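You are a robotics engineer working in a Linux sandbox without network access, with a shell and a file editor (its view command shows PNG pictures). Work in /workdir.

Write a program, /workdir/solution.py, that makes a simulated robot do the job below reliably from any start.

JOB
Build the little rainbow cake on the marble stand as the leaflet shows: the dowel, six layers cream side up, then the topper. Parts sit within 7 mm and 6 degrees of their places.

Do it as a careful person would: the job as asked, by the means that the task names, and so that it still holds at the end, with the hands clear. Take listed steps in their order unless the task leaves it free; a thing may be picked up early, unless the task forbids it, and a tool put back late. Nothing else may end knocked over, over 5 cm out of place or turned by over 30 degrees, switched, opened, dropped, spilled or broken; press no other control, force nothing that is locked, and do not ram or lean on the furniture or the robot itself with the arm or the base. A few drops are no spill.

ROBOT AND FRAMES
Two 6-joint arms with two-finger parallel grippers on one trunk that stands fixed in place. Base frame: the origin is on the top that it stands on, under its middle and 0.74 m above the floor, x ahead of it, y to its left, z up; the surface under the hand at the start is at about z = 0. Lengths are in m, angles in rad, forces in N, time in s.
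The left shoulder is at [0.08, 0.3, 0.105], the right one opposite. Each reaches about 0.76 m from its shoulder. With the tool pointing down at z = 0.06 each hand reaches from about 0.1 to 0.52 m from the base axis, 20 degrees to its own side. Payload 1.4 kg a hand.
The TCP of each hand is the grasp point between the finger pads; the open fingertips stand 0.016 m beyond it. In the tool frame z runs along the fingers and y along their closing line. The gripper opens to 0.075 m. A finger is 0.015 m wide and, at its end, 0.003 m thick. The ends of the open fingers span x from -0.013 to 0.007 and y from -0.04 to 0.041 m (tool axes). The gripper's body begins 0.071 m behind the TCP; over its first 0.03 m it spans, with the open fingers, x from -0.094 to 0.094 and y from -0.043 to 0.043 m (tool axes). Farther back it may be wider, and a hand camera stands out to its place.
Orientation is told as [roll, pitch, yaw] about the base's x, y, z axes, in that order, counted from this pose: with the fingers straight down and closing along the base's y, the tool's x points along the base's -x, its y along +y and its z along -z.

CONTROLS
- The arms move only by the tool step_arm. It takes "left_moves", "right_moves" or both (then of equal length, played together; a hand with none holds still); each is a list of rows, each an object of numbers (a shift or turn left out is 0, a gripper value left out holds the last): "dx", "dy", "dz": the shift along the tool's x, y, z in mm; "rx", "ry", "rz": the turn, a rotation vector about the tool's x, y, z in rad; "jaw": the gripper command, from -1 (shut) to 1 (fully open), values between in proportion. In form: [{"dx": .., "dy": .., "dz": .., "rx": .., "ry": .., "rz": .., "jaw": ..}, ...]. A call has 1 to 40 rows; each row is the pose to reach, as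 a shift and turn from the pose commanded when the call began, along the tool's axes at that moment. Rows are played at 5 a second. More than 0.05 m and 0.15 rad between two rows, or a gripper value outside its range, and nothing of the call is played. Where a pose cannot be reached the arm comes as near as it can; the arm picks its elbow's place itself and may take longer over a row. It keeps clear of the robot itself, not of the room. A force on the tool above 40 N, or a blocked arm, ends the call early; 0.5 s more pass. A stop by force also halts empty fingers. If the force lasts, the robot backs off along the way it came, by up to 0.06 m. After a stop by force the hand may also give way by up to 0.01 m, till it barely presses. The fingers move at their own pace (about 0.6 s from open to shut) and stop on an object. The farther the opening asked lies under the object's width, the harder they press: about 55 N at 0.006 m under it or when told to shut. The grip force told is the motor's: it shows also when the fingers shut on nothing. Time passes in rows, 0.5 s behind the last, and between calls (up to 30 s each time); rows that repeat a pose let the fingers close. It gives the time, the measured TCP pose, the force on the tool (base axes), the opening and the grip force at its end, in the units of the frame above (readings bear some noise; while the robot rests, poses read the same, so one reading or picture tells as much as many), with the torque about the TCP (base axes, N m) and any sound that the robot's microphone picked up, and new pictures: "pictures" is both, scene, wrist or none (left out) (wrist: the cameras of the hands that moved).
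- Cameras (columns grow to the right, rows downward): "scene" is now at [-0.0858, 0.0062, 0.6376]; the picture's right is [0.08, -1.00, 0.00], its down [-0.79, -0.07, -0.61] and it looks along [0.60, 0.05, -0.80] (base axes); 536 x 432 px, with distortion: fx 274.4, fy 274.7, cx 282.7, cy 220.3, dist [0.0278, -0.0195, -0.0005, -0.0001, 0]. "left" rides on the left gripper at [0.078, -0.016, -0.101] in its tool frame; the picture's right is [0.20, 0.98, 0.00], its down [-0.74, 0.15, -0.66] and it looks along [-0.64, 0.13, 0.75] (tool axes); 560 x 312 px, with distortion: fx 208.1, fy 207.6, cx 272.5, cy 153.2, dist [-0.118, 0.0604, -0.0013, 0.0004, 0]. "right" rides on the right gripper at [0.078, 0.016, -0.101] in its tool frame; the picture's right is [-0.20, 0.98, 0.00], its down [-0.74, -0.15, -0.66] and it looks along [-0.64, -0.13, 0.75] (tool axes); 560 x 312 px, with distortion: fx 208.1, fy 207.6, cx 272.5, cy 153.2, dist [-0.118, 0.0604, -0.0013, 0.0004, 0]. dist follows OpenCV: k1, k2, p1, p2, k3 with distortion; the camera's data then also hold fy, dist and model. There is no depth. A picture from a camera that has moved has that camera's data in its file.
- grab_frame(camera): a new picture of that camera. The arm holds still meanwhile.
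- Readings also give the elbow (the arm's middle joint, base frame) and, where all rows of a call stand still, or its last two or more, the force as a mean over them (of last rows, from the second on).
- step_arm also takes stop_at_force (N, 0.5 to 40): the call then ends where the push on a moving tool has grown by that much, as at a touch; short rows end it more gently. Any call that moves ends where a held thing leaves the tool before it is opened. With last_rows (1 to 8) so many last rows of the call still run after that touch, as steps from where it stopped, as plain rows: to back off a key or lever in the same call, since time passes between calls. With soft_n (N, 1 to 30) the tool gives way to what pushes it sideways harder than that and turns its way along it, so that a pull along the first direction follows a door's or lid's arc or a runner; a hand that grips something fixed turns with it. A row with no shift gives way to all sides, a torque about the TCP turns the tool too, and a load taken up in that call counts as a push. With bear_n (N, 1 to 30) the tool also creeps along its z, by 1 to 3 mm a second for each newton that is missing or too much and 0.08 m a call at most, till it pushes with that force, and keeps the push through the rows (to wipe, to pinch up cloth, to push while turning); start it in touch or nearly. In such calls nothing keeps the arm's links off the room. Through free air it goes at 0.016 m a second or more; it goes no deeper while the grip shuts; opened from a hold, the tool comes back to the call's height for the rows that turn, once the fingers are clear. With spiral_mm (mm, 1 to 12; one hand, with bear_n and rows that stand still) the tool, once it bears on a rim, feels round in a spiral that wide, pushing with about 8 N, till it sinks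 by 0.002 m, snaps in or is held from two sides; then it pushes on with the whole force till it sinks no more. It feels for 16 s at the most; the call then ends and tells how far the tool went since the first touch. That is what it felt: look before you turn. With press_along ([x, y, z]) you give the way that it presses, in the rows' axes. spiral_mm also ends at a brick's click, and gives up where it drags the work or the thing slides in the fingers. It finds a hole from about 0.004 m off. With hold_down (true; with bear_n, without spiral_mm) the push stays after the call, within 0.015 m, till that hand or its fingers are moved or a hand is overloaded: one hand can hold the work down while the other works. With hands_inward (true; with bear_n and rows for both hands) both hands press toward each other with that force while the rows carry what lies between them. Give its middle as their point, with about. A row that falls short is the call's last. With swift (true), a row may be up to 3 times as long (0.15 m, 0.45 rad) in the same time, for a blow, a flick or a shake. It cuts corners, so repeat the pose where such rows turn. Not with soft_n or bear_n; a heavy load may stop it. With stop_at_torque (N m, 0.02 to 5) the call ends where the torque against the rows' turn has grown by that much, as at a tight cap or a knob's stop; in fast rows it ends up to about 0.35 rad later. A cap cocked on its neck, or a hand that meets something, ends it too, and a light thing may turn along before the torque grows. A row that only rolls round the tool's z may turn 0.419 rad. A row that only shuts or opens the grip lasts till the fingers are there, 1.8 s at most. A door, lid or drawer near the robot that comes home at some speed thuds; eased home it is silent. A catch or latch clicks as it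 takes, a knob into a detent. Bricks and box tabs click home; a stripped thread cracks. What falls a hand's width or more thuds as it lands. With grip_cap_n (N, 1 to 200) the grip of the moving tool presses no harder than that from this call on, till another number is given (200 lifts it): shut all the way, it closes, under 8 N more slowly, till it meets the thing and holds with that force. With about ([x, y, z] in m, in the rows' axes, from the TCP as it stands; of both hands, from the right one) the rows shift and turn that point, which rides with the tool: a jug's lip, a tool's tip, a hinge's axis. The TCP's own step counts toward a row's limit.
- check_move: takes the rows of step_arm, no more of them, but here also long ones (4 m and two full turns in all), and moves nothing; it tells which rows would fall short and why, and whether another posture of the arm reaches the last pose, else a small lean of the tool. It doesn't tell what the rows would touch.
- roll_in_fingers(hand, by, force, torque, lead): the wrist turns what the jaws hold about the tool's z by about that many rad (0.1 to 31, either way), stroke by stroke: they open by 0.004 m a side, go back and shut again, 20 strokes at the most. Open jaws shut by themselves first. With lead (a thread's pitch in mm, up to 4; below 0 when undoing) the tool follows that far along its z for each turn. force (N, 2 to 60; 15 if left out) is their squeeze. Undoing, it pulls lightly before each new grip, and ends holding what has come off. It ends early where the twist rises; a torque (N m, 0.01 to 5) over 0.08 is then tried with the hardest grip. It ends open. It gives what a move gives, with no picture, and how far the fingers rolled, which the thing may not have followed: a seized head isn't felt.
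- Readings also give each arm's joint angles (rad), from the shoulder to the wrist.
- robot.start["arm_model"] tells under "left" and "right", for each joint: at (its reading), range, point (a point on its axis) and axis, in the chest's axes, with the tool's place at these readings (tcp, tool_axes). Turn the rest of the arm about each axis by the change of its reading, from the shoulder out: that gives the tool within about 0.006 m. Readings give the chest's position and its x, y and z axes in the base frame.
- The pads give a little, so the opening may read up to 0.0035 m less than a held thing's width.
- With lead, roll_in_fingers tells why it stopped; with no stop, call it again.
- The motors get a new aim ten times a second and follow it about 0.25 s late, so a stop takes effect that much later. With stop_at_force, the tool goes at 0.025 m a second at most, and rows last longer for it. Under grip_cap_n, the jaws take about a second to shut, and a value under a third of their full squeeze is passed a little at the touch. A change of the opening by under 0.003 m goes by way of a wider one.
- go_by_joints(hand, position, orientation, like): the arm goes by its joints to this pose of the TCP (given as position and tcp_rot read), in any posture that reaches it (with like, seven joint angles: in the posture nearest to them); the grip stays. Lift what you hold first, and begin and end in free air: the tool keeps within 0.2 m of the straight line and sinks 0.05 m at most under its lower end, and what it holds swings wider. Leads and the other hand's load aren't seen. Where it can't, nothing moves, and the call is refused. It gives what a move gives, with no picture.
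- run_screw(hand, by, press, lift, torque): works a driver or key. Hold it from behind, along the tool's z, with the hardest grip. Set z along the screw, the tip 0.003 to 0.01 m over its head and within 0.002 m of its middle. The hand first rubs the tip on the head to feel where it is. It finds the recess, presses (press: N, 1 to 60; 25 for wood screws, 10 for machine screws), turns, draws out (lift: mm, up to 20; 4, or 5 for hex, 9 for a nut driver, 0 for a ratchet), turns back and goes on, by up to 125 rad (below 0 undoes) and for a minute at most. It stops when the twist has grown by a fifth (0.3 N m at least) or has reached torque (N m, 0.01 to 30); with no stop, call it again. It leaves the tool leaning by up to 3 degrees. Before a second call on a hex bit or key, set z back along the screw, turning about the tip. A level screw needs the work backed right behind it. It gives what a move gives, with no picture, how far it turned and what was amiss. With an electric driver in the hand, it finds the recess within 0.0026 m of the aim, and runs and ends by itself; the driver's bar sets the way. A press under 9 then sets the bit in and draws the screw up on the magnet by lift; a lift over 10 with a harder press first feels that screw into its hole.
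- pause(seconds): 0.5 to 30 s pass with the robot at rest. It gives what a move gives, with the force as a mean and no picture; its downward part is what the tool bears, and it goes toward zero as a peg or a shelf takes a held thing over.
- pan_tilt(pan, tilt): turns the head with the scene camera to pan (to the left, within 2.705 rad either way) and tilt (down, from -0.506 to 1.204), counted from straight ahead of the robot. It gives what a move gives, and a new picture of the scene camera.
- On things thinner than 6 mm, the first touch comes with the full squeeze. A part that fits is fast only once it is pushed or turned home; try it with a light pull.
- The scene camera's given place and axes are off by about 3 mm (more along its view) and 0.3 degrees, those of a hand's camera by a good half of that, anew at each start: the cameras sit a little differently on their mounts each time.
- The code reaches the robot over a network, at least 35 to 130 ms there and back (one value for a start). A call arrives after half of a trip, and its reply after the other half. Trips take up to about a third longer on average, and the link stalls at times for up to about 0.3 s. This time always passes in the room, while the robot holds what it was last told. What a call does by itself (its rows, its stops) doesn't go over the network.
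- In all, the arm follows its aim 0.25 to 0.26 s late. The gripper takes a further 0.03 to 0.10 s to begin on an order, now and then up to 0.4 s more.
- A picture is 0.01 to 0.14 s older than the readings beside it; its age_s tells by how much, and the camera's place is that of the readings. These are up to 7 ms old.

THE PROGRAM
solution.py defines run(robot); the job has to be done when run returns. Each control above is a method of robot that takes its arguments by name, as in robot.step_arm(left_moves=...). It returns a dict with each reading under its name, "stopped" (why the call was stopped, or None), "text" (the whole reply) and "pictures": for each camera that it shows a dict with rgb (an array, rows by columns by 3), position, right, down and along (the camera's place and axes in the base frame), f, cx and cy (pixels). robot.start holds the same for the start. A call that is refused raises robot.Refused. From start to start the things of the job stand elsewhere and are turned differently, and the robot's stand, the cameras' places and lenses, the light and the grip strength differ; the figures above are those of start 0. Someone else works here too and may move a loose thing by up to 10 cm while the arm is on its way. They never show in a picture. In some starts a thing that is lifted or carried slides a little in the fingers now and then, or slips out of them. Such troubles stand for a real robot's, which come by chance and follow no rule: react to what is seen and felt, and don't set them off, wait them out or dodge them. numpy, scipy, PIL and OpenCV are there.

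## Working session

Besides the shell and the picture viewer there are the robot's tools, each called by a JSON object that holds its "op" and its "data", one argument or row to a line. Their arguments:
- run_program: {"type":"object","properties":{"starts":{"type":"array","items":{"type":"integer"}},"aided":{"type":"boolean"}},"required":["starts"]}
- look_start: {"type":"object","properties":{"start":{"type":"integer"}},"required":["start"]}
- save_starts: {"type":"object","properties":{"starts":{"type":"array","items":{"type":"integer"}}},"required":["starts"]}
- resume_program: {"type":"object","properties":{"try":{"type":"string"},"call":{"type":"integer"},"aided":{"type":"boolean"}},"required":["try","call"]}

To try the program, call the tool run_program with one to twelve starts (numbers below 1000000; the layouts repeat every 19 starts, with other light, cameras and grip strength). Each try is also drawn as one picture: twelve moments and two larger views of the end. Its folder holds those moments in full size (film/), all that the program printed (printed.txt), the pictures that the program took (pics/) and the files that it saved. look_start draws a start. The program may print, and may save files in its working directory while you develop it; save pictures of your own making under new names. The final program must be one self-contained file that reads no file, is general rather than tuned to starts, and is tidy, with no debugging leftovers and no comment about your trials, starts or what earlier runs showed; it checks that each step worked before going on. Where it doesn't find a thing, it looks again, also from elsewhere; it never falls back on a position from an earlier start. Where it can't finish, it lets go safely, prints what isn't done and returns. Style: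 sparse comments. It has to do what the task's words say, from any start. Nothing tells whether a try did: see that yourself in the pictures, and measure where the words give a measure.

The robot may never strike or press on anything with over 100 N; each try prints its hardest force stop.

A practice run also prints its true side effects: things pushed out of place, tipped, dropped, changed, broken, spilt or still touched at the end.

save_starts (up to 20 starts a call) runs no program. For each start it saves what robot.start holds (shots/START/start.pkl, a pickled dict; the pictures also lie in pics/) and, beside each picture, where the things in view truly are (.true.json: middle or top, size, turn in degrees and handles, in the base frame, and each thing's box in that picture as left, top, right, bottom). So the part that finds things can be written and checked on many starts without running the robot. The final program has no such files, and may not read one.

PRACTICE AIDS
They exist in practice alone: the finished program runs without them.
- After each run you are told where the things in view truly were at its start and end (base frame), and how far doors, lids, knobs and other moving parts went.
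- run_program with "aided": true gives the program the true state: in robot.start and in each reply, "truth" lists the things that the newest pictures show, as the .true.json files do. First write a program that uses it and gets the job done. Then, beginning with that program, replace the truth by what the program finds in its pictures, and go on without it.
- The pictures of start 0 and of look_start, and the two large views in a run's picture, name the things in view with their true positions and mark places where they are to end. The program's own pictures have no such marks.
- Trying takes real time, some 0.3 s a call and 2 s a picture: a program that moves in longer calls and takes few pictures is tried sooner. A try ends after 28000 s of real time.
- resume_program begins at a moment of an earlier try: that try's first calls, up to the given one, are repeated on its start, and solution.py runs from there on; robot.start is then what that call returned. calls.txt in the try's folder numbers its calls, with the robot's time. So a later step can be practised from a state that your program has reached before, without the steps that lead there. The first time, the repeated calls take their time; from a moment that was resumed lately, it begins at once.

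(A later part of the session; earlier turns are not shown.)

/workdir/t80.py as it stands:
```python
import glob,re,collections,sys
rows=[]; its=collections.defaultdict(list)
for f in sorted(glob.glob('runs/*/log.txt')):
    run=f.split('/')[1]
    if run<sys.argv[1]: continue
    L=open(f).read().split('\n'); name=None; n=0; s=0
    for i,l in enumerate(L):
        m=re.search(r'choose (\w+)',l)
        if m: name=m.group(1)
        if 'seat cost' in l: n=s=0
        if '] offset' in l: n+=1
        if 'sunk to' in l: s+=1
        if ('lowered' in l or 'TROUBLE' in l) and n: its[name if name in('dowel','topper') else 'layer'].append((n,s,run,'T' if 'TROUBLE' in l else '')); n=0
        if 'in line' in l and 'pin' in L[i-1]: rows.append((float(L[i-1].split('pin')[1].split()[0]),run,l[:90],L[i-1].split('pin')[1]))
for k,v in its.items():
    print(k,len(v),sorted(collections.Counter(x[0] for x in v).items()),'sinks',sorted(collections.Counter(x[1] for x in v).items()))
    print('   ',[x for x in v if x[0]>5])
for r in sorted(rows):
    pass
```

{"op": "run_program", "data": {
  "starts": [150,154,155,156,157,158,159,160,161,162,163,166],
  "aided": true
}}

```text
start 150: the program ran to its end; ended at 445 s after 233 calls; force stops 0; side effects: none; picture: runs/038_start150/film.png
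truly, at the start (base frame, m): marble cake stand middle [0.361, -0.051, 0.025], turned 72.0 degrees; cake dowel middle [0.443, -0.214, 0.074], turned -90.0 degrees; purple sponge layer middle [0.168, -0.004, 0.015], turned 169.0 degrees; blue sponge layer middle [0.264, -0.222, 0.016], turned -62.0 degrees; green sponge layer middle [0.433, 0.213, 0.016], turned 33.0 degrees; yellow sponge layer middle [0.185, -0.123, 0.016], turned 117.0 degrees; orange sponge layer middle [0.236, 0.182, 0.016], turned -31.0 degrees; red sponge layer middle [0.333, 0.139, 0.016], turned -130.0 degrees; rainbow topper middle [0.496, -0.132, 0.027], turned 100.0 degrees; dowel rest middle [0.443, -0.244, 0.023], turned -90.0 degrees; pink sponge layer middle [0.343, -0.315, 0.016], turned -90.0 degrees; brown sponge layer middle [0.248, -0.315, 0.016], turned -90.0 degrees; rainbow cake leaflet middle [0.611, 0.264, 0.133], turned -90.0 degrees; tea towel middle [0.286, 0.447, 0.022], its own corners [[0.403, 0.466, 0.001], [0.276, 0.52, 0.001], [0.218, 0.379, 0.001], [0.244, 0.337, 0.001]], 22% lying open; grey backdrop board middle [0.332, -0.045, 0.004], turned -90.0 degrees
truly, at the end (base frame, m): marble cake stand middle [0.361, -0.051, 0.025], turned 72.0 degrees; purple sponge layer middle [0.361, -0.051, 0.05], turned -151.0 degrees; blue sponge layer middle [0.359, -0.052, 0.066], turned -76.0 degrees; green sponge layer middle [0.359, -0.052, 0.082], turned -8.0 degrees; yellow sponge layer middle [0.359, -0.052, 0.098], turned 139.0 degrees; orange sponge layer middle [0.359, -0.053, 0.114], turned -55.0 degrees; red sponge layer middle [0.358, -0.054, 0.13], turned -148.0 degrees; rainbow topper middle [0.358, -0.053, 0.147], turned 52.0 degrees; tea towel middle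 [0.286, 0.447, 0.022], its own corners [[0.403, 0.466, 0.001], [0.276, 0.52, 0.001], [0.218, 0.379, 0.001], [0.244, 0.337, 0.001]], 22% lying open; brown sponge layer middle [0.248, -0.315, 0.016], turned -90.0 degrees; pink sponge layer middle [0.343, -0.315, 0.016], turned -90.0 degrees; dowel rest middle [0.444, -0.244, 0.023], turned -90.0 degrees; rainbow cake leaflet middle [0.611, 0.264, 0.133], turned -90.0 degrees; grey backdrop board middle [0.332, -0.045, 0.004], turned -90.0 degrees
The cake is built.

start 154: the program ran to its end; ended at 371 s after 193 calls; force stops 0; side effects: none; picture: runs/038_start154/film.png
truly, at the start (base frame, m): marble cake stand middle [0.341, 0.02, 0.025], turned -90.0 degrees; cake dowel middle [0.451, -0.15, 0.074], turned -90.0 degrees; purple sponge layer middle [0.256, 0.298, 0.017], turned 61.0 degrees; blue sponge layer middle [0.516, -0.016, 0.013], turned 122.0 degrees; green sponge layer middle [0.192, 0.098, 0.016], turned 162.0 degrees; yellow sponge layer middle [0.587, -0.161, 0.008], turned 108.0 degrees; orange sponge layer middle [0.195, 0.006, 0.016], turned 170.0 degrees; red sponge layer middle [0.342, 0.183, 0.017], turned -134.0 degrees; rainbow topper middle [0.391, -0.15, 0.039], turned -131.0 degrees; pink sponge layer middle [0.351, -0.25, 0.016], turned -90.0 degrees; dowel rest middle [0.451, -0.18, 0.023], turned -90.0 degrees; brown sponge layer middle [0.256, -0.25, 0.016], turned -90.0 degrees; rainbow cake leaflet middle [0.616, 0.26, 0.133], turned -90.0 degrees; tea towel middle [0.284, 0.496, 0.021], its own corners [[0.403, 0.516, 0.001], [0.276, 0.57, 0.001], [0.216, 0.429, 0.001], [0.245, 0.386, 0.0]], 22% lying open; grey backdrop board middle [0.341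, 0.02, 0.004], turned -90.0 degrees
truly, at the end (base frame, m): marble cake stand middle [0.341, 0.02, 0.025], turned -90.0 degrees; purple sponge layer middle [0.341, 0.021, 0.05], turned -30.0 degrees; blue sponge layer middle [0.341, 0.021, 0.066], turned 147.0 degrees; green sponge layer middle [0.341, 0.022, 0.082], turned 143.0 degrees; yellow sponge layer middle [0.342, 0.023, 0.098], turned 100.0 degrees; orange sponge layer middle [0.342, 0.024, 0.114], turned 152.0 degrees; red sponge layer middle [0.342, 0.024, 0.13], turned -151.0 degrees; rainbow topper middle [0.342, 0.024, 0.148], turned -119.0 degrees; tea towel middle [0.282, 0.496, 0.02], its own corners [[0.403, 0.516, 0.001], [0.276, 0.571, 0.001], [0.215, 0.428, 0.001], [0.245, 0.386, 0.0]], 22% lying open; brown sponge layer middle [0.256, -0.25, 0.016], turned -90.0 degrees; pink sponge layer middle [0.351, -0.25, 0.016], turned -90.0 degrees; dowel rest middle [0.451, -0.18, 0.023], turned -90.0 degrees; rainbow cake leaflet middle [0.616, 0.26, 0.133], turned -90.0 degrees; grey backdrop board middle [0.341, 0.02, 0.004], turned -90.0 degrees
The cake is built.

start 155: the program ran to its end; ended at 407 s after 210 calls; force stops 0; side effects: none; picture: runs/038_start155/film.png
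truly, at the start (base frame, m): marble cake stand middle [0.196, -0.01, 0.025], turned -20.0 degrees; cake dowel middle [0.401, -0.2, 0.074], turned -90.0 degrees; purple sponge layer middle [0.389, 0.221, 0.017], turned -112.0 degrees; blue sponge layer middle [0.403, -0.067, 0.016], turned 15.0 degrees; green sponge layer middle [0.418, 0.07, 0.016], turned -112.0 degrees; yellow sponge layer middle [0.573, -0.099, 0.008], turned -93.0 degrees; orange sponge layer middle [0.218, 0.138, 0.017], turned 16.0 degrees; red sponge layer middle [0.206, 0.268, 0.017], turned 89.0 degrees; rainbow topper middle [0.309, -0.182, 0.039], turned -56.0 degrees; dowel rest middle [0.401, -0.23, 0.023], turned -90.0 degrees; pink sponge layer middle [0.301, -0.3, 0.016], turned -90.0 degrees; rainbow cake leaflet middle [0.576, 0.188, 0.133], turned -89.0 degrees; brown sponge layer middle [0.206, -0.3, 0.016], turned -90.0 degrees; tea towel middle [0.235, 0.447, 0.021], its own corners [[0.353, 0.466, 0.001], [0.226, 0.52, 0.001], [0.168, 0.38, 0.001], [0.195, 0.336, 0.0]], 22% lying open; grey backdrop board middle [0.291, -0.03, 0.004], turned -90.0 degrees
truly, at the end (base frame, m): marble cake stand middle [0.196, -0.01, 0.025], turned -20.0 degrees; purple sponge layer middle [0.196, -0.009, 0.05], turned -169.0 degrees; blue sponge layer middle [0.196, -0.009, 0.066], turned 26.0 degrees; green sponge layer middle [0.196, -0.009, 0.082], turned -140.0 degrees; yellow sponge layer middle [0.196, -0.009, 0.098], turned -73.0 degrees; orange sponge layer middle [0.196, -0.009, 0.114], turned 19.0 degrees; red sponge layer middle [0.196, -0.009, 0.13], turned 62.0 degrees; rainbow topper middle [0.196, -0.009, 0.148], turned -61.0 degrees; tea towel middle [0.234, 0.446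, 0.021], its own corners [[0.353, 0.466, 0.001], [0.226, 0.52, 0.001], [0.167, 0.379, 0.001], [0.195, 0.336, 0.0]], 22% lying open; pink sponge layer middle [0.301, -0.3, 0.016], turned -90.0 degrees; brown sponge layer middle [0.206, -0.3, 0.016], turned -90.0 degrees; dowel rest middle [0.401, -0.23, 0.023], turned -90.0 degrees; rainbow cake leaflet middle [0.576, 0.188, 0.133], turned -89.0 degrees; grey backdrop board middle [0.291, -0.03, 0.004], turned -90.0 degrees
red: there is no clear way
The cake is built.

start 156: the program ran to its end; ended at 393 s after 201 calls; force stops 0; side effects: none; picture: runs/038_start156/film.png
truly, at the start (base frame, m): marble cake stand middle [0.361, -0.033, 0.025], turned -105.0 degrees; cake dowel middle [0.451, -0.2, 0.074], turned -90.0 degrees; purple sponge layer middle [0.432, 0.207, 0.017], turned -88.0 degrees; blue sponge layer middle [0.196, -0.053, 0.016], turned 61.0 degrees; green sponge layer middle [0.245, 0.106, 0.017], turned -14.0 degrees; yellow sponge layer middle [0.191, -0.222, 0.016], turned -99.0 degrees; orange sponge layer middle [0.245, 0.232, 0.017], turned 65.0 degrees; red sponge layer middle [0.448, 0.129, 0.017], turned 17.0 degrees; rainbow topper middle [0.529, -0.177, 0.023], turned 176.0 degrees; pink sponge layer middle [0.351, -0.3, 0.016], turned -90.0 degrees; dowel rest middle [0.451, -0.23, 0.023], turned -90.0 degrees; brown sponge layer middle [0.256, -0.3, 0.016], turned -90.0 degrees; tea towel middle [0.285, 0.447, 0.021], its own corners [[0.403, 0.466, 0.001], [0.276, 0.52, 0.001], [0.217, 0.379, 0.001], [0.245, 0.336, 0.0]], 22% lying open; rainbow cake leaflet middle [0.623, 0.192, 0.133], turned -89.0 degrees; grey backdrop board middle [0.341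, -0.03, 0.004], turned -90.0 degrees
truly, at the end (base frame, m): marble cake stand middle [0.361, -0.033, 0.025], turned -105.0 degrees; purple sponge layer middle [0.361, -0.033, 0.05], turned -114.0 degrees; blue sponge layer middle [0.36, -0.035, 0.066], turned 54.0 degrees; green sponge layer middle [0.36, -0.035, 0.082], turned -10.0 degrees; yellow sponge layer middle [0.359, -0.035, 0.098], turned -54.0 degrees; orange sponge layer middle [0.358, -0.034, 0.114], turned -30.0 degrees; red sponge layer middle [0.358, -0.035, 0.13], turned -2.0 degrees; rainbow topper middle [0.358, -0.035, 0.148], turned -128.0 degrees; tea towel middle [0.283, 0.446, 0.02], its own corners [[0.403, 0.466, 0.001], [0.276, 0.52, 0.001], [0.217, 0.379, 0.001], [0.245, 0.336, 0.0]], 22% lying open; brown sponge layer middle [0.256, -0.3, 0.016], turned -90.0 degrees; pink sponge layer middle [0.351, -0.3, 0.016], turned -90.0 degrees; dowel rest middle [0.451, -0.23, 0.023], turned -90.0 degrees; rainbow cake leaflet middle [0.623, 0.192, 0.133], turned -89.0 degrees; grey backdrop board middle [0.341, -0.03, 0.004], turned -90.0 degrees
The cake is built.

start 157: the program ran to its end; ended at 383 s after 195 calls; force stops 0; side effects: none; picture: runs/038_start157/film.png
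truly, at the start (base frame, m): marble cake stand middle [0.325, -0.034, 0.025], turned -91.0 degrees; cake dowel middle [0.432, -0.206, 0.074], turned -91.0 degrees; purple sponge layer middle [0.246, 0.241, 0.017], turned 17.0 degrees; blue sponge layer middle [0.196, 0.047, 0.016], turned -120.0 degrees; green sponge layer middle [0.403, 0.212, 0.017], turned 90.0 degrees; yellow sponge layer middle [0.143, -0.087, 0.013], turned 159.0 degrees; orange sponge layer middle [0.475, -0.129, 0.016], turned -14.0 degrees; red sponge layer middle [0.337, 0.109, 0.017], turned 108.0 degrees; rainbow topper middle [0.44, -0.326, 0.039], turned -81.0 degrees; dowel rest middle [0.431, -0.236, 0.023], turned -91.0 degrees; pink sponge layer middle [0.33, -0.304, 0.016], turned -91.0 degrees; brown sponge layer middle [0.235, -0.302, 0.016], turned -91.0 degrees; tea towel middle [0.285, 0.447, 0.021], its own corners [[0.403, 0.466, 0.001], [0.276, 0.52, 0.001], [0.217, 0.379, 0.001], [0.245, 0.336, 0.0]], 22% lying open; rainbow cake leaflet middle [0.608, 0.162, 0.133], turned -91.0 degrees; grey backdrop board middle [0.325, -0.034, 0.004], turned -91.0 degrees
truly, at the end (base frame, m): marble cake stand middle [0.325, -0.034, 0.025], turned -91.0 degrees; purple sponge layer middle [0.325, -0.034, 0.05], turned -88.0 degrees; blue sponge layer middle [0.324, -0.034, 0.066], turned -111.0 degrees; green sponge layer middle [0.324, -0.035, 0.082], turned 51.0 degrees; yellow sponge layer middle [0.324, -0.035, 0.098], turned -138.0 degrees; orange sponge layer middle [0.325, -0.035, 0.114], turned -3.0 degrees; red sponge layer middle [0.324, -0.035, 0.13], turned 89.0 degrees; rainbow topper middle [0.325, -0.034, 0.148], turned 56.0 degrees; tea towel middle [0.284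, 0.447, 0.021], its own corners [[0.403, 0.466, 0.001], [0.276, 0.521, 0.001], [0.216, 0.379, 0.001], [0.245, 0.336, 0.0]], 22% lying open; pink sponge layer middle [0.33, -0.304, 0.016], turned -91.0 degrees; brown sponge layer middle [0.235, -0.302, 0.016], turned -91.0 degrees; dowel rest middle [0.431, -0.236, 0.023], turned -91.0 degrees; grey backdrop board middle [0.325, -0.034, 0.004], turned -91.0 degrees; rainbow cake leaflet middle [0.608, 0.162, 0.133], turned -91.0 degrees
The cake is built.

start 158: the program ran to its end; ended at 402 s after 200 calls; force stops 0; side effects: none; picture: runs/038_start158/film.png
truly, at the start (base frame, m): marble cake stand middle [0.263, 0.092, 0.025], turned -32.0 degrees; cake dowel middle [0.451, -0.1, 0.074], turned -90.0 degrees; purple sponge layer middle [0.463, 0.303, 0.017], turned -75.0 degrees; blue sponge layer middle [0.378, -0.115, 0.016], turned -16.0 degrees; green sponge layer middle [0.342, 0.246, 0.017], turned 106.0 degrees; yellow sponge layer middle [0.195, -0.084, 0.016], turned -122.0 degrees; orange sponge layer middle [0.51, 0.026, 0.014], turned 170.0 degrees; red sponge layer middle [0.246, 0.341, 0.017], turned 106.0 degrees; rainbow topper middle [0.523, -0.092, 0.023], turned -91.0 degrees; pink sponge layer middle [0.351, -0.2, 0.016], turned -90.0 degrees; dowel rest middle [0.451, -0.13, 0.023], turned -90.0 degrees; brown sponge layer middle [0.256, -0.2, 0.016], turned -90.0 degrees; rainbow cake leaflet middle [0.616, 0.31, 0.133], turned -90.0 degrees; grey backdrop board middle [0.341, 0.07, 0.004], turned -90.0 degrees; tea towel middle [0.285, 0.547, 0.021], its own corners [[0.403, 0.566, 0.001], [0.276, 0.62, 0.001], [0.217, 0.479, 0.001], [0.245, 0.436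, 0.0]], 22% lying open
truly, at the end (base frame, m): marble cake stand middle [0.263, 0.092, 0.025], turned -32.0 degrees; purple sponge layer middle [0.262, 0.092, 0.05], turned -112.0 degrees; blue sponge layer middle [0.262, 0.091, 0.066], turned 22.0 degrees; green sponge layer middle [0.262, 0.091, 0.082], turned 77.0 degrees; yellow sponge layer middle [0.262, 0.09, 0.098], turned -104.0 degrees; orange sponge layer middle [0.262, 0.089, 0.114], turned 145.0 degrees; red sponge layer middle [0.261, 0.089, 0.13], turned 6.0 degrees; rainbow topper middle [0.262, 0.089, 0.148], turned -67.0 degrees; tea towel middle [0.283, 0.546, 0.021], its own corners [[0.403, 0.566, 0.001], [0.276, 0.62, 0.001], [0.216, 0.479, 0.001], [0.245, 0.436, 0.0]], 22% lying open; brown sponge layer middle [0.256, -0.2, 0.016], turned -90.0 degrees; pink sponge layer middle [0.351, -0.2, 0.016], turned -90.0 degrees; rainbow cake leaflet middle [0.616, 0.31, 0.133], turned -90.0 degrees; dowel rest middle [0.452, -0.131, 0.023], turned -91.0 degrees; grey backdrop board middle [0.341, 0.07, 0.004], turned -90.0 degrees
The cake is built.

start 159: the program ran to its end; ended at 397 s after 201 calls; force stops 0; side effects: none; picture: runs/038_start159/film.png
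truly, at the start (base frame, m): marble cake stand middle [0.336, 0.055, 0.025], turned -89.0 degrees; cake dowel middle [0.448, -0.114, 0.074], turned -89.0 degrees; purple sponge layer middle [0.232, 0.302, 0.016], turned -38.0 degrees; blue sponge layer middle [0.37, 0.203, 0.016], turned 86.0 degrees; green sponge layer middle [0.458, 0.381, 0.016], turned -64.0 degrees; yellow sponge layer middle [0.208, -0.097, 0.016], turned 104.0 degrees; orange sponge layer middle [0.202, 0.13, 0.016], turned 102.0 degrees; red sponge layer middle [0.504, 0.027, 0.014], turned -103.0 degrees; rainbow topper middle [0.39, -0.093, 0.039], turned 131.0 degrees; pink sponge layer middle [0.349, -0.215, 0.016], turned -89.0 degrees; dowel rest middle [0.448, -0.144, 0.023], turned -89.0 degrees; brown sponge layer middle [0.254, -0.216, 0.016], turned -89.0 degrees; rainbow cake leaflet middle [0.615, 0.345, 0.133], turned -90.0 degrees; grey backdrop board middle [0.336, 0.055, 0.004], turned -89.0 degrees; tea towel middle [0.285, 0.547, 0.022], its own corners [[0.403, 0.566, 0.001], [0.276, 0.62, 0.001], [0.218, 0.479, 0.001], [0.244, 0.437, 0.001]], 22% lying open
truly, at the end (base frame, m): marble cake stand middle [0.336, 0.055, 0.025], turned -89.0 degrees; cake dowel middle [0.335, 0.055, 0.078], turned -60.0 degrees; purple sponge layer middle [0.335, 0.055, 0.05], turned -142.0 degrees; blue sponge layer middle [0.336, 0.055, 0.066], turned 57.0 degrees; green sponge layer middle [0.335, 0.055, 0.082], turned -118.0 degrees; yellow sponge layer middle [0.335, 0.056, 0.098], turned 90.0 degrees; orange sponge layer middle [0.334, 0.056, 0.114], turned 79.0 degrees; red sponge layer middle [0.333, 0.056, 0.13], turned -106.0 degrees; rainbow topper middle [0.334,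 0.056, 0.147], turned 111.0 degrees; tea towel middle [0.285, 0.547, 0.022], its own corners [[0.403, 0.566, 0.001], [0.276, 0.62, 0.001], [0.218, 0.479, 0.001], [0.244, 0.437, 0.001]], 22% lying open; brown sponge layer middle [0.254, -0.216, 0.016], turned -89.0 degrees; pink sponge layer middle [0.349, -0.215, 0.016], turned -89.0 degrees; rainbow cake leaflet middle [0.615, 0.345, 0.133], turned -90.0 degrees; dowel rest middle [0.449, -0.144, 0.023], turned -90.0 degrees; grey backdrop board middle [0.336, 0.055, 0.004], turned -89.0 degrees
The cake is built.

start 160: the program ran to its end; ended at 425 s after 222 calls; force stops 0; side effects: none; picture: runs/038_start160/film.png
truly, at the start (base frame, m): marble cake stand middle [0.395, -0.053, 0.025], turned 173.0 degrees; cake dowel middle [0.451, -0.205, 0.074], turned -89.0 degrees; purple sponge layer middle [0.364, 0.126, 0.017], turned 31.0 degrees; blue sponge layer middle [0.613, -0.24, 0.008], turned -142.0 degrees; green sponge layer middle [0.418, 0.262, 0.017], turned -83.0 degrees; yellow sponge layer middle [0.443, -0.354, 0.016], turned 54.0 degrees; orange sponge layer middle [0.212, 0.173, 0.017], turned 153.0 degrees; red sponge layer middle [0.182, -0.033, 0.016], turned 171.0 degrees; rainbow topper middle [0.313, -0.211, 0.039], turned -53.0 degrees; pink sponge layer middle [0.352, -0.306, 0.016], turned -89.0 degrees; dowel rest middle [0.451, -0.235, 0.023], turned -89.0 degrees; brown sponge layer middle [0.257, -0.308, 0.016], turned -89.0 degrees; tea towel middle [0.285, 0.447, 0.021], its own corners [[0.403, 0.466, 0.001], [0.276, 0.52, 0.001], [0.217, 0.379, 0.001], [0.244, 0.337, 0.0]], 22% lying open; rainbow cake leaflet middle [0.624, 0.236, 0.133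], turned -90.0 degrees; grey backdrop board middle [0.338, -0.036, 0.004], turned -89.0 degrees
truly, at the end (base frame, m): marble cake stand middle [0.395, -0.053, 0.025], turned 173.0 degrees; cake dowel middle [0.394, -0.053, 0.078], turned -68.0 degrees; purple sponge layer middle [0.394, -0.052, 0.05], turned 19.0 degrees; blue sponge layer middle [0.393, -0.052, 0.066], turned -152.0 degrees; green sponge layer middle [0.393, -0.052, 0.082], turned -139.0 degrees; yellow sponge layer middle [0.393, -0.053, 0.098], turned 71.0 degrees; orange sponge layer middle [0.393, -0.052, 0.114], turned 121.0 degrees; red sponge layer middle [0.392, -0.052, 0.13], turned -163.0 degrees; rainbow topper middle [0.393, -0.053, 0.148], turned -57.0 degrees; tea towel middle [0.284, 0.446, 0.021], its own corners [[0.403, 0.466, 0.001], [0.276, 0.52, 0.001], [0.216, 0.379, 0.001], [0.244, 0.337, 0.0]], 22% lying open; brown sponge layer middle [0.257, -0.308, 0.016], turned -89.0 degrees; pink sponge layer middle [0.352, -0.306, 0.016], turned -89.0 degrees; dowel rest middle [0.451, -0.235, 0.023], turned -89.0 degrees; rainbow cake leaflet middle [0.624, 0.236, 0.133], turned -90.0 degrees; grey backdrop board middle [0.338, -0.036, 0.004], turned -89.0 degrees
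The cake is built.

start 161: the program ran to its end; ended at 446 s after 219 calls; force stops 0; side effects: none; picture: runs/038_start161/film.png
truly, at the start (base frame, m): marble cake stand middle [0.284, -0.048, 0.025], turned 15.0 degrees; cake dowel middle [0.442, -0.243, 0.074], turned -90.0 degrees; purple sponge layer middle [0.24, 0.23, 0.016], turned -178.0 degrees; blue sponge layer middle [0.156, -0.229, 0.013], turned -161.0 degrees; green sponge layer middle [0.354, 0.23, 0.016], turned 51.0 degrees; yellow sponge layer middle [0.328, -0.242, 0.016], turned 116.0 degrees; orange sponge layer middle [0.222, 0.128, 0.016], turned 158.0 degrees; red sponge layer middle [0.462, -0.031, 0.016], turned -97.0 degrees; rainbow topper middle [0.54, -0.098, 0.023], turned -58.0 degrees; dowel rest middle [0.442, -0.272, 0.023], turned -91.0 degrees; pink sponge layer middle [0.341, -0.341, 0.016], turned -91.0 degrees; brown sponge layer middle [0.246, -0.341, 0.016], turned -91.0 degrees; tea towel middle [0.286, 0.447, 0.022], its own corners [[0.403, 0.466, 0.001], [0.276, 0.52, 0.001], [0.218, 0.379, 0.001], [0.245, 0.336, 0.001]], 22% lying open; rainbow cake leaflet middle [0.634, 0.254, 0.133], turned -90.0 degrees; grey backdrop board middle [0.333, -0.071, 0.004], turned -91.0 degrees
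truly, at the end (base frame, m): marble cake stand middle [0.284, -0.048, 0.025], turned 15.0 degrees; purple sponge layer middle [0.284, -0.048, 0.05], turned 84.0 degrees; blue sponge layer middle [0.282, -0.048, 0.066], turned 134.0 degrees; green sponge layer middle [0.282, -0.047, 0.082], turned -8.0 degrees; yellow sponge layer middle [0.282, -0.047, 0.098], turned 154.0 degrees; orange sponge layer middle [0.282, -0.047, 0.114], turned 171.0 degrees; red sponge layer middle [0.281, -0.046, 0.13], turned -108.0 degrees; rainbow topper middle [0.281, -0.047, 0.147], turned -63.0 degrees; tea towel middle [0.286, 0.447, 0.022], its own corners [[0.403, 0.466, 0.001], [0.276, 0.52, 0.001], [0.218, 0.379, 0.001], [0.245, 0.336, 0.001]], 22% lying open; brown sponge layer middle [0.246, -0.341, 0.016], turned -91.0 degrees; pink sponge layer middle [0.341, -0.341, 0.016], turned -91.0 degrees; dowel rest middle [0.442, -0.273, 0.023], turned -91.0 degrees; grey backdrop board middle [0.333, -0.071, 0.004], turned -91.0 degrees; rainbow cake leaflet middle [0.634, 0.254, 0.133], turned -90.0 degrees
The cake is built.

start 162: the program ran to its end; ended at 490 s after 242 calls; force stops 0; side effects: none; picture: runs/038_start162/film.png
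truly, at the start (base frame, m): marble cake stand middle [0.187, -0.119, 0.025], turned -1.0 degrees; cake dowel middle [0.451, -0.15, 0.074], turned -90.0 degrees; purple sponge layer middle [0.225, 0.287, 0.017], turned -164.0 degrees; blue sponge layer middle [0.323, -0.126, 0.016], turned 89.0 degrees; green sponge layer middle [0.444, 0.172, 0.017], turned -32.0 degrees; yellow sponge layer middle [0.466, 0.004, 0.016], turned 91.0 degrees; orange sponge layer middle [0.206, 0.071, 0.016], turned -71.0 degrees; red sponge layer middle [0.351, 0.034, 0.016], turned 103.0 degrees; rainbow topper middle [0.516, -0.129, 0.023], turned -151.0 degrees; pink sponge layer middle [0.351, -0.25, 0.016], turned -90.0 degrees; dowel rest middle [0.451, -0.18, 0.023], turned -90.0 degrees; brown sponge layer middle [0.256, -0.25, 0.016], turned -90.0 degrees; rainbow cake leaflet middle [0.628, 0.247, 0.133], turned -89.0 degrees; tea towel middle [0.285, 0.497, 0.021], its own corners [[0.403, 0.516, 0.001], [0.276, 0.57, 0.001], [0.217, 0.429, 0.001], [0.245, 0.386, 0.0]], 22% lying open; grey backdrop board middle [0.341, 0.02, 0.004], turned -90.0 degrees
truly, at the end (base frame, m): marble cake stand middle [0.187, -0.119, 0.025], turned -1.0 degrees; purple sponge layer middle [0.188, -0.119, 0.05], turned 63.0 degrees; blue sponge layer middle [0.188, -0.118, 0.066], turned 114.0 degrees; green sponge layer middle [0.188, -0.117, 0.082], turned -89.0 degrees; yellow sponge layer middle [0.188, -0.117, 0.098], turned 56.0 degrees; orange sponge layer middle [0.188, -0.117, 0.114], turned -67.0 degrees; red sponge layer middle [0.188, -0.117, 0.13], turned 71.0 degrees; rainbow topper middle [0.188, -0.117, 0.147], turned -124.0 degrees; tea towel middle [0.285,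 0.497, 0.021], its own corners [[0.403, 0.516, 0.001], [0.276, 0.57, 0.001], [0.217, 0.429, 0.001], [0.245, 0.386, 0.0]], 22% lying open; brown sponge layer middle [0.256, -0.25, 0.016], turned -90.0 degrees; pink sponge layer middle [0.351, -0.25, 0.016], turned -90.0 degrees; dowel rest middle [0.451, -0.18, 0.023], turned -90.0 degrees; rainbow cake leaflet middle [0.628, 0.247, 0.133], turned -89.0 degrees; grey backdrop board middle [0.341, 0.02, 0.004], turned -90.0 degrees
orange: the right hand does not see its place
The cake is built.

start 163: the program ran to its end; ended at 475 s after 233 calls; force stops 0; side effects: none; picture: runs/038_start163/film.png
truly, at the start (base frame, m): marble cake stand middle [0.237, -0.067, 0.025], turned 117.0 degrees; cake dowel middle [0.4, -0.215, 0.074], turned -90.0 degrees; purple sponge layer middle [0.218, 0.237, 0.016], turned 23.0 degrees; blue sponge layer middle [0.501, -0.09, 0.008], turned -104.0 degrees; green sponge layer middle [0.351, 0.211, 0.016], turned -48.0 degrees; yellow sponge layer middle [0.409, 0.025, 0.016], turned -121.0 degrees; orange sponge layer middle [0.354, 0.117, 0.016], turned -159.0 degrees; red sponge layer middle [0.188, 0.107, 0.016], turned 131.0 degrees; rainbow topper middle [0.495, -0.288, 0.02], turned -39.0 degrees; dowel rest middle [0.4, -0.245, 0.023], turned -90.0 degrees; pink sponge layer middle [0.3, -0.315, 0.016], turned -90.0 degrees; rainbow cake leaflet middle [0.575, 0.217, 0.133], turned -92.0 degrees; brown sponge layer middle [0.205, -0.315, 0.016], turned -90.0 degrees; tea towel middle [0.236, 0.447, 0.022], its own corners [[0.353, 0.466, 0.001], [0.226, 0.52, 0.001], [0.168, 0.379, 0.001], [0.195, 0.337, 0.001]], 22% lying open; grey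 backdrop board middle [0.289, -0.045, 0.004], turned -90.0 degrees
truly, at the end (base frame, m): marble cake stand middle [0.237, -0.067, 0.025], turned 117.0 degrees; purple sponge layer middle [0.237, -0.067, 0.05], turned -83.0 degrees; blue sponge layer middle [0.238, -0.067, 0.066], turned -62.0 degrees; green sponge layer middle [0.239, -0.067, 0.082], turned -93.0 degrees; yellow sponge layer middle [0.24, -0.067, 0.098], turned -146.0 degrees; orange sponge layer middle [0.241, -0.067, 0.114], turned 165.0 degrees; red sponge layer middle [0.241, -0.067, 0.13], turned 154.0 degrees; rainbow topper middle [0.24, -0.066, 0.147], turned -141.0 degrees; tea towel middle [0.236, 0.447, 0.022], its own corners [[0.353, 0.466, 0.001], [0.226, 0.52, 0.001], [0.168, 0.379, 0.001], [0.195, 0.337, 0.001]], 22% lying open; pink sponge layer middle [0.3, -0.315, 0.016], turned -90.0 degrees; brown sponge layer middle [0.205, -0.315, 0.016], turned -90.0 degrees; dowel rest middle [0.4, -0.244, 0.023], turned -90.0 degrees; rainbow cake leaflet middle [0.575, 0.217, 0.133], turned -92.0 degrees; grey backdrop board middle [0.289, -0.045, 0.004], turned -90.0 degrees
The cake is built.

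start 166: the program ran to its end; ended at 601 s after 241 calls; force stops 0; side effects: none; picture: runs/038_start166/film.png
truly, at the start (base frame, m): marble cake stand middle [0.246, -0.05, 0.025], turned -27.0 degrees; cake dowel middle [0.441, -0.201, 0.074], turned -89.0 degrees; purple sponge layer middle [0.4, 0.24, 0.017], turned 124.0 degrees; blue sponge layer middle [0.455, -0.357, 0.016], turned -79.0 degrees; green sponge layer middle [0.436, 0.039, 0.016], turned 124.0 degrees; yellow sponge layer middle [0.149, -0.231, 0.013], turned 10.0 degrees; orange sponge layer middle [0.555, -0.04, 0.008], turned 21.0 degrees; red sponge layer middle [0.217, 0.157, 0.017], turned -107.0 degrees; rainbow topper middle [0.549, -0.213, 0.02], turned -76.0 degrees; pink sponge layer middle [0.342, -0.302, 0.016], turned -89.0 degrees; dowel rest middle [0.441, -0.231, 0.023], turned -89.0 degrees; brown sponge layer middle [0.247, -0.303, 0.016], turned -89.0 degrees; tea towel middle [0.285, 0.447, 0.021], its own corners [[0.403, 0.466, 0.001], [0.276, 0.52, 0.001], [0.218, 0.379, 0.001], [0.245, 0.336, 0.0]], 22% lying open; rainbow cake leaflet middle [0.618, 0.231, 0.133], turned -91.0 degrees; grey backdrop board middle [0.329, -0.032, 0.004], turned -89.0 degrees
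truly, at the end (base frame, m): marble cake stand middle [0.246, -0.049, 0.025], turned -27.0 degrees; cake dowel middle [0.247, -0.051, 0.078], turned -57.0 degrees; purple sponge layer middle [0.247, -0.05, 0.05], turned 59.0 degrees; blue sponge layer middle [0.247, -0.05, 0.066], turned -33.0 degrees; green sponge layer middle [0.248, -0.051, 0.082], turned 101.0 degrees; yellow sponge layer middle [0.248, -0.051, 0.098], turned 54.0 degrees; orange sponge layer middle [0.248, -0.053, 0.114], turned 16.0 degrees; red sponge layer middle [0.248, -0.052, 0.13], turned -83.0 degrees; rainbow topper middle [0.248, -0.053, 0.148], turned -111.0 degrees; tea towel middle [0.283, 0.446, 0.02], its own corners [[0.403, 0.466, 0.001], [0.276, 0.521, 0.001], [0.216, 0.379, 0.001], [0.245, 0.336, 0.0]], 22% lying open; brown sponge layer middle [0.247, -0.302, 0.016], turned -89.0 degrees; pink sponge layer middle [0.342, -0.301, 0.016], turned -89.0 degrees; dowel rest middle [0.441, -0.231, 0.023], turned -89.0 degrees; rainbow cake leaflet middle [0.618, 0.231, 0.133], turned -91.0 degrees; grey backdrop board middle [0.329, -0.032, 0.004], turned -89.0 degrees
The cake is built.
```

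```bash
cd /workdir && grep -h "at grasp\|choose" runs/038_start150/log.txt | sed -n 3,14p | cut -c1-220; echo; grep -n -B9 -A5 TROUBLE runs/038_start155/log.txt | cut -c1-220; echo; grep -n -B14 -A8 TROUBLE runs/038_start162/log.txt | cut -c1-220; echo; grep -h "choose\|lay down\|seat cost" runs/038_start166/log.txt | tail -22 | cut -c1-200; python3 t80.py 036 | tail -20
```

```text
[19 41s] at grasp [456.0, -216.0, 14.5] [0.3, -2.0, 1000.0] 1.29 off [-3.0, 0.6, 4.1] lag [1.2, 0.4, -4.1, 2.5, 0.7, 0.5] ('TRUE', [443, -214, 74], 0, -90.0)
[21 47s] at grasp [456.6, -215.9, 14.5] [-0.0, -0.0, 1000.0] 1.24 off [-2.3, 0.4, -1.2] lag [-0.5, -1.4, -12.2, 7.6, -0.7, 1.0] ('TRUE', [443, -214, 74], 0, -90.0)
[54 99s] choose purple left 0.68 lean 0.58 width [75.0, 56.0] q [ 1.2616 -0.0792  2.3814  0.2957  1.5852 -0.2955]
[56 103s] choose purple left 0.08 lean 0.58 width [75.0, 56.0] q [ 1.2577 -0.1257  2.4597  0.2057  1.5901 -0.3449]
[58 112s] at grasp [175.9, -6.8, 6.9] [-232.3, -9.9, 972.6] 0.82 off [0.2, 0.0, 3.4] lag [-2.3, 2.3, -0.3, -9.1, 3.0, 0.8] ('TRUE', [168, -4, 15], 16, 169.0)
[60 117s] at grasp [174.5, -7.4, 7.4] [-233.4, -5.8, 972.4] 0.81 off [-0.7, -0.2, 2.3] lag [-2.8, 7.3, 2.6, -21.7, 4.3, 3.8] ('TRUE', [168, -4, 15], 16, 169.0)
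[85 159s] choose blue right 0.57 lean 0.47 width [75.0, 56.0] q [ 0.2474 -0.3388  2.532   0.6213  1.2806 -0.7234]
[87 162s] choose blue right -0.15 lean 0.47 width [75.0, 56.0] q [ 0.2502 -0.3369  2.5261  0.6073  1.2901 -0.6931]
[89 170s] at grasp [267.2, -226.0, 9.9] [30.0, 2.0, 999.5] 0.79 off [0.5, 3.1, -0.5] lag [6.5, 1.4, -2.2, 1.9, -0.1, 6.2] ('TRUE', [264, -222, 16], 0, -62.0)
[105 196s] choose green left 0.01 lean 0.68 width [75.0, 56.0] q [ 0.4217  0.1286  2.1015  0.3637  1.6508 -0.0621]
[107 198s] choose green left -0.66 lean 0.58 width [75.0, 56.0] q [ 0.1823  0.1959  2.0927  0.3283  1.4451 -0.1263]
[109 200s] choose green left -1.47 lean 0.58 width [75.0, 56.0] q [0.2286 0.1936 2.0954 0.3235 1.6105 0.1323]

159-[151 287s] offset [-1.4, 0.9, 9.0] miss [-0.8, -0.3] axis [6.5, -3.1] mouth [199.0, -6.6, 143.0] ('TRUE', [195, -9, 156], 1, 19.0) ('TRUE', [196, -10, 78], 0, -49.0)
160-[152 290s] sunk to 12.7 lag [-3.7, 14.1, -0.3, -4.3, -4.1, -1.7]
161-[153 290s]    in line left (1.6, 7.0, -9.9, np.float32(0.79))
162-[154 290s]    in line right (0.2, 68.8, -16.5, np.float32(0.88))
163-[155 293s] lowered [-1.5, -1.3, -1.4] beyond 5.0
164-[158 296s] confirm right [2.4, 4.0, -2.5] ('TRUE', [197, -10, 114], 0, 19.0)
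165-[158 296s] CHECKPOINT
166-[158 296s] choose red right 1.13 lean 0.68 width [75.0, 56.0] q [ 1.295   0.8646  1.0816  0.5116  1.3907 -0.2687]
167-[159 300s] way right 18 lack 22.9
168:[159 300s] TROUBLE red there is no clear way ('TRUE', [206, 268, 17], 0, 89.0) 
169-[159 300s] CHECKPOINT
170-[163 309s] stock ([292.5, -37.5, 4.0], np.float32(0.46)) [548.8, 192.5, 134.5] ([195.0, -7.5, 42.0], np.float32(0.9))
171-[163 309s] search red ([204.7, 270.4, 8.7], [3.4, 24.3, 999.7]) ('TRUE', [206, 268, 17], 0, 89.0)
172-[163 309s] choose red right 1.13 lean 0.68 width [75.0, 56.0] q [ 1.2954  0.8629  1.0825  0.5118  1.3925 -0.2662]
173-[165 318s] spot [2.6, -1.2, -1.5] ([207.3, 269.3, 9.9], [-1.5, -16.3, 999.9], 0.0) was [204.8, 270.6, 8.7] ('TRUE', [206, 268, 17], 0, 89.0)

138-[137 275s] confirm right [-0.6, 2.3, 0.0] ('TRUE', [188, -116, 98], 0, 56.0)
139-[137 275s] CHECKPOINT
140-[137 275s] choose orange left 0.26 lean 0.47 width [75.0, 56.0] q [ 0.9352 -0.1553  2.4049  0.5069  1.4204 -0.3363]
141-[139 278s] spot [0.6, -2.0, -0.4] ([212.1, 72.4, 7.1], [4.7, 13.0, 999.9], 0.0) was [201.9, 71.3, 7.9] ('TRUE', [206, 71, 16], 0, -71.0)
142-[139 278s] choose orange left -0.44 lean 0.47 width [75.0, 56.0] q [ 0.8857 -0.1311  2.3872  0.5206  1.3772 -0.42  ]
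143-[141 286s] at grasp [212.0, 69.8, 7.2] [29.9, -25.8, 999.2] 0.78 off [-2.0, -1.3, 1.5] lag [1.9, -1.5, -3.9, -1.7, -0.9, -0.1] ('TRUE', [206, 71, 16], 0, -71.0)
144-[142 287s] opening 55.1 ('TRUE', [208, 72, 16], 0, -71.0)
145-[143 289s] seat cost 0.11 layover inf
146-[143 289s] viewpoint right 284 [0.0, 0.28, 0.36, 0.5, 0.3] room 43.1 cos -0.49
147-[147 300s]    left held [190.1, -117.9, 149.7] [21.2, -24.8, 999.5] 0.81 mouth [186.7, -114.0, 139.1] [13.2, 23.4, 999.6] 0.81
148-[148 300s]    right held [192.5, -115.6, 150.4] [13.1, -34.2, 999.3] 0.86 mouth [183.1, -125.2, 146.0] [-20.6, -41.0, 998.9] 0.65
149-[148 300s]    resid 3.3
150-[148 300s] offset [2.0, -0.8, 9.0] miss [2.2, -1.6] axis [11.5, -11.3] mouth [188.2, -117.1, 136.7] ('TRUE', [190, -117, 157], 0, -67.0) ('TRUE', [188, -117, 78], 2, -60.0)
151-[150 305s]    left held [188.7, -116.4, 147.4] [11.4, -17.9, 999.8] 0.81 mouth [187.6, -113.2, 139.4] [14.3, 25.6, 999.6] 0.8
152:[151 305s] TROUBLE orange the right hand does not see its place ('TRUE', [188, -116, 155], 1, -67.0) 
153-[151 305s] CHECKPOINT
154-[157 321s] stock ([337.5, 20.0, 4.0], np.float32(0.7)) [591.2, 242.5, 134.5] ([177.5, -115.0, 42.0], np.float32(0.91))
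155-[157 321s] seat cost 0.11 layover inf
156-[157 321s] viewpoint right 280 [0.2, 0.24, 0.36, -0.5, 0.05] room 36.2 cos -0.65
157-[161 337s]    left held [192.2, -117.8, 157.6] [8.4, 4.3, 1000.0] 0.81 mouth [188.5, -113.0, 139.9] [11.7, 34.0, 999.4] 0.81
158-[162 337s]    right held [191.6, -114.0, 156.1] [-1.7, -12.4, 999.9] 0.85 mouth [188.0, -115.6, 138.1] [-19.4, -38.2, 999.1] 0.78
159-[162 337s]    resid 0.8
160-[162 337s] offset [2.2, -1.6, 19.3] miss [3.0, -3.8] axis [1.1, 7.0] mouth [190.0, -116.2, 137.3] ('TRUE', [191, -118, 164], 1, -67.0) ('TRUE', [188, -117, 78], 2, -60.0)

[115 238s] lay down at [260.0, -200.0, 8.0] [0.0, 0.0, 1000.0]
[119 248s] choose yellow right 0.53 lean 0.37 width [75.0, 56.0] q [ 0.4944 -0.3003  2.4755  0.6382  1.7131  0.4875]
[121 251s] choose yellow right -0.15 lean 0.37 width [75.0, 56.0] q [ 0.5051 -0.299   2.4689  0.6639  1.7463  0.5942]
[127 269s] seat cost 0.26 layover inf
[139 293s] choose orange right 0.15 lean 0.58 width [75.0, 56.0] q [ 0.4085  0.9075  0.9909  0.7369  1.2471 -0.4881]
[141 298s] choose orange right -0.27 lean 0.58 width [75.0, 56.0] q [ 0.4163  0.8714  1.0445  0.7171  1.2379 -0.5047]
[145 310s] seat cost 0.02 layover inf
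[157 332s] choose red left 0.59 lean 0.37 width [75.0, 56.0] q [ 0.6704 -0.33    2.4869  0.6631  1.3519 -0.575 ]
[159 335s] choose red left -0.09 lean 0.47 width [75.0, 56.0] q [ 0.6182 -0.3985  2.5385  0.6522  1.2243 -0.7426]
[163 348s] seat cost 0.11 layover inf
[175 368s] choose topper right 5.93 lean 2.46 width [75.0, 49.0] q [0.1608 0.8406 1.0039 0.9938 1.5903 0.1714]
[178 389s] choose topper right 5.22 lean 2.46 width [75.0, 49.0] q [0.1589 0.8193 1.057  0.9538 1.563  0.0896]
[186 423s] seat cost inf layover 5.92
[186 423s] lay down at [327.6, -201.5, 45.1] [414.5, 718.0, -559.2]
[190 446s] choose topper left 4.76 lean -1.73 width [75.0, 49.0] q [ 1.0613  0.8525  0.9817  0.8057  1.3572 -0.8065]
[193 465s] choose topper left 4.98 lean -1.41 width [75.0, 49.0] q [ 0.9263  0.8942  0.9324  0.8766  0.9162 -0.9134]
[195 478s] choose topper left 3.17 lean -1.52 width [75.0, 49.0] q [ 0.9645  0.6952  1.2587  0.6178  1.1096 -0.9182]
[201 508s] seat cost inf layover 3.38
[201 508s] lay down at [217.5, 167.0, 17.4] [750.3, 433.2, 499.4]
[205 523s] choose topper left 0.84 lean 0.79 width [75.0, 49.0] q [0.2526 0.0064 2.219  0.9403 1.2852 0.6647]
[207 531s] choose topper left 0.31 lean 0.68 width [75.0, 49.0] q [ 0.3476 -0.1007  2.3183  0.8391  1.3861  0.7715]
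[211 544s] seat cost 0.81 layover inf
dowel 24 [(2, 5), (3, 10), (4, 4), (5, 1), (6, 3), (7, 1)] sinks [(1, 23), (2, 1)]
    [(6, 1, '036_start133', ''), (6, 1, '036_start134', ''), (6, 1, '036_start138', ''), (7, 2, '038_start150', '')]
layer 145 [(1, 29), (2, 54), (3, 34), (4, 19), (5, 7), (6, 1), (8, 1)] sinks [(0, 1), (1, 144)]
    [(8, 1, '036_start141', ''), (6, 1, '038_start163', '')]
topper 24 [(2, 5), (3, 10), (4, 2), (5, 5), (6, 1), (8, 1)] sinks [(1, 24)]
    [(8, 1, '038_start162', ''), (6, 1, '038_start166', '')]
```

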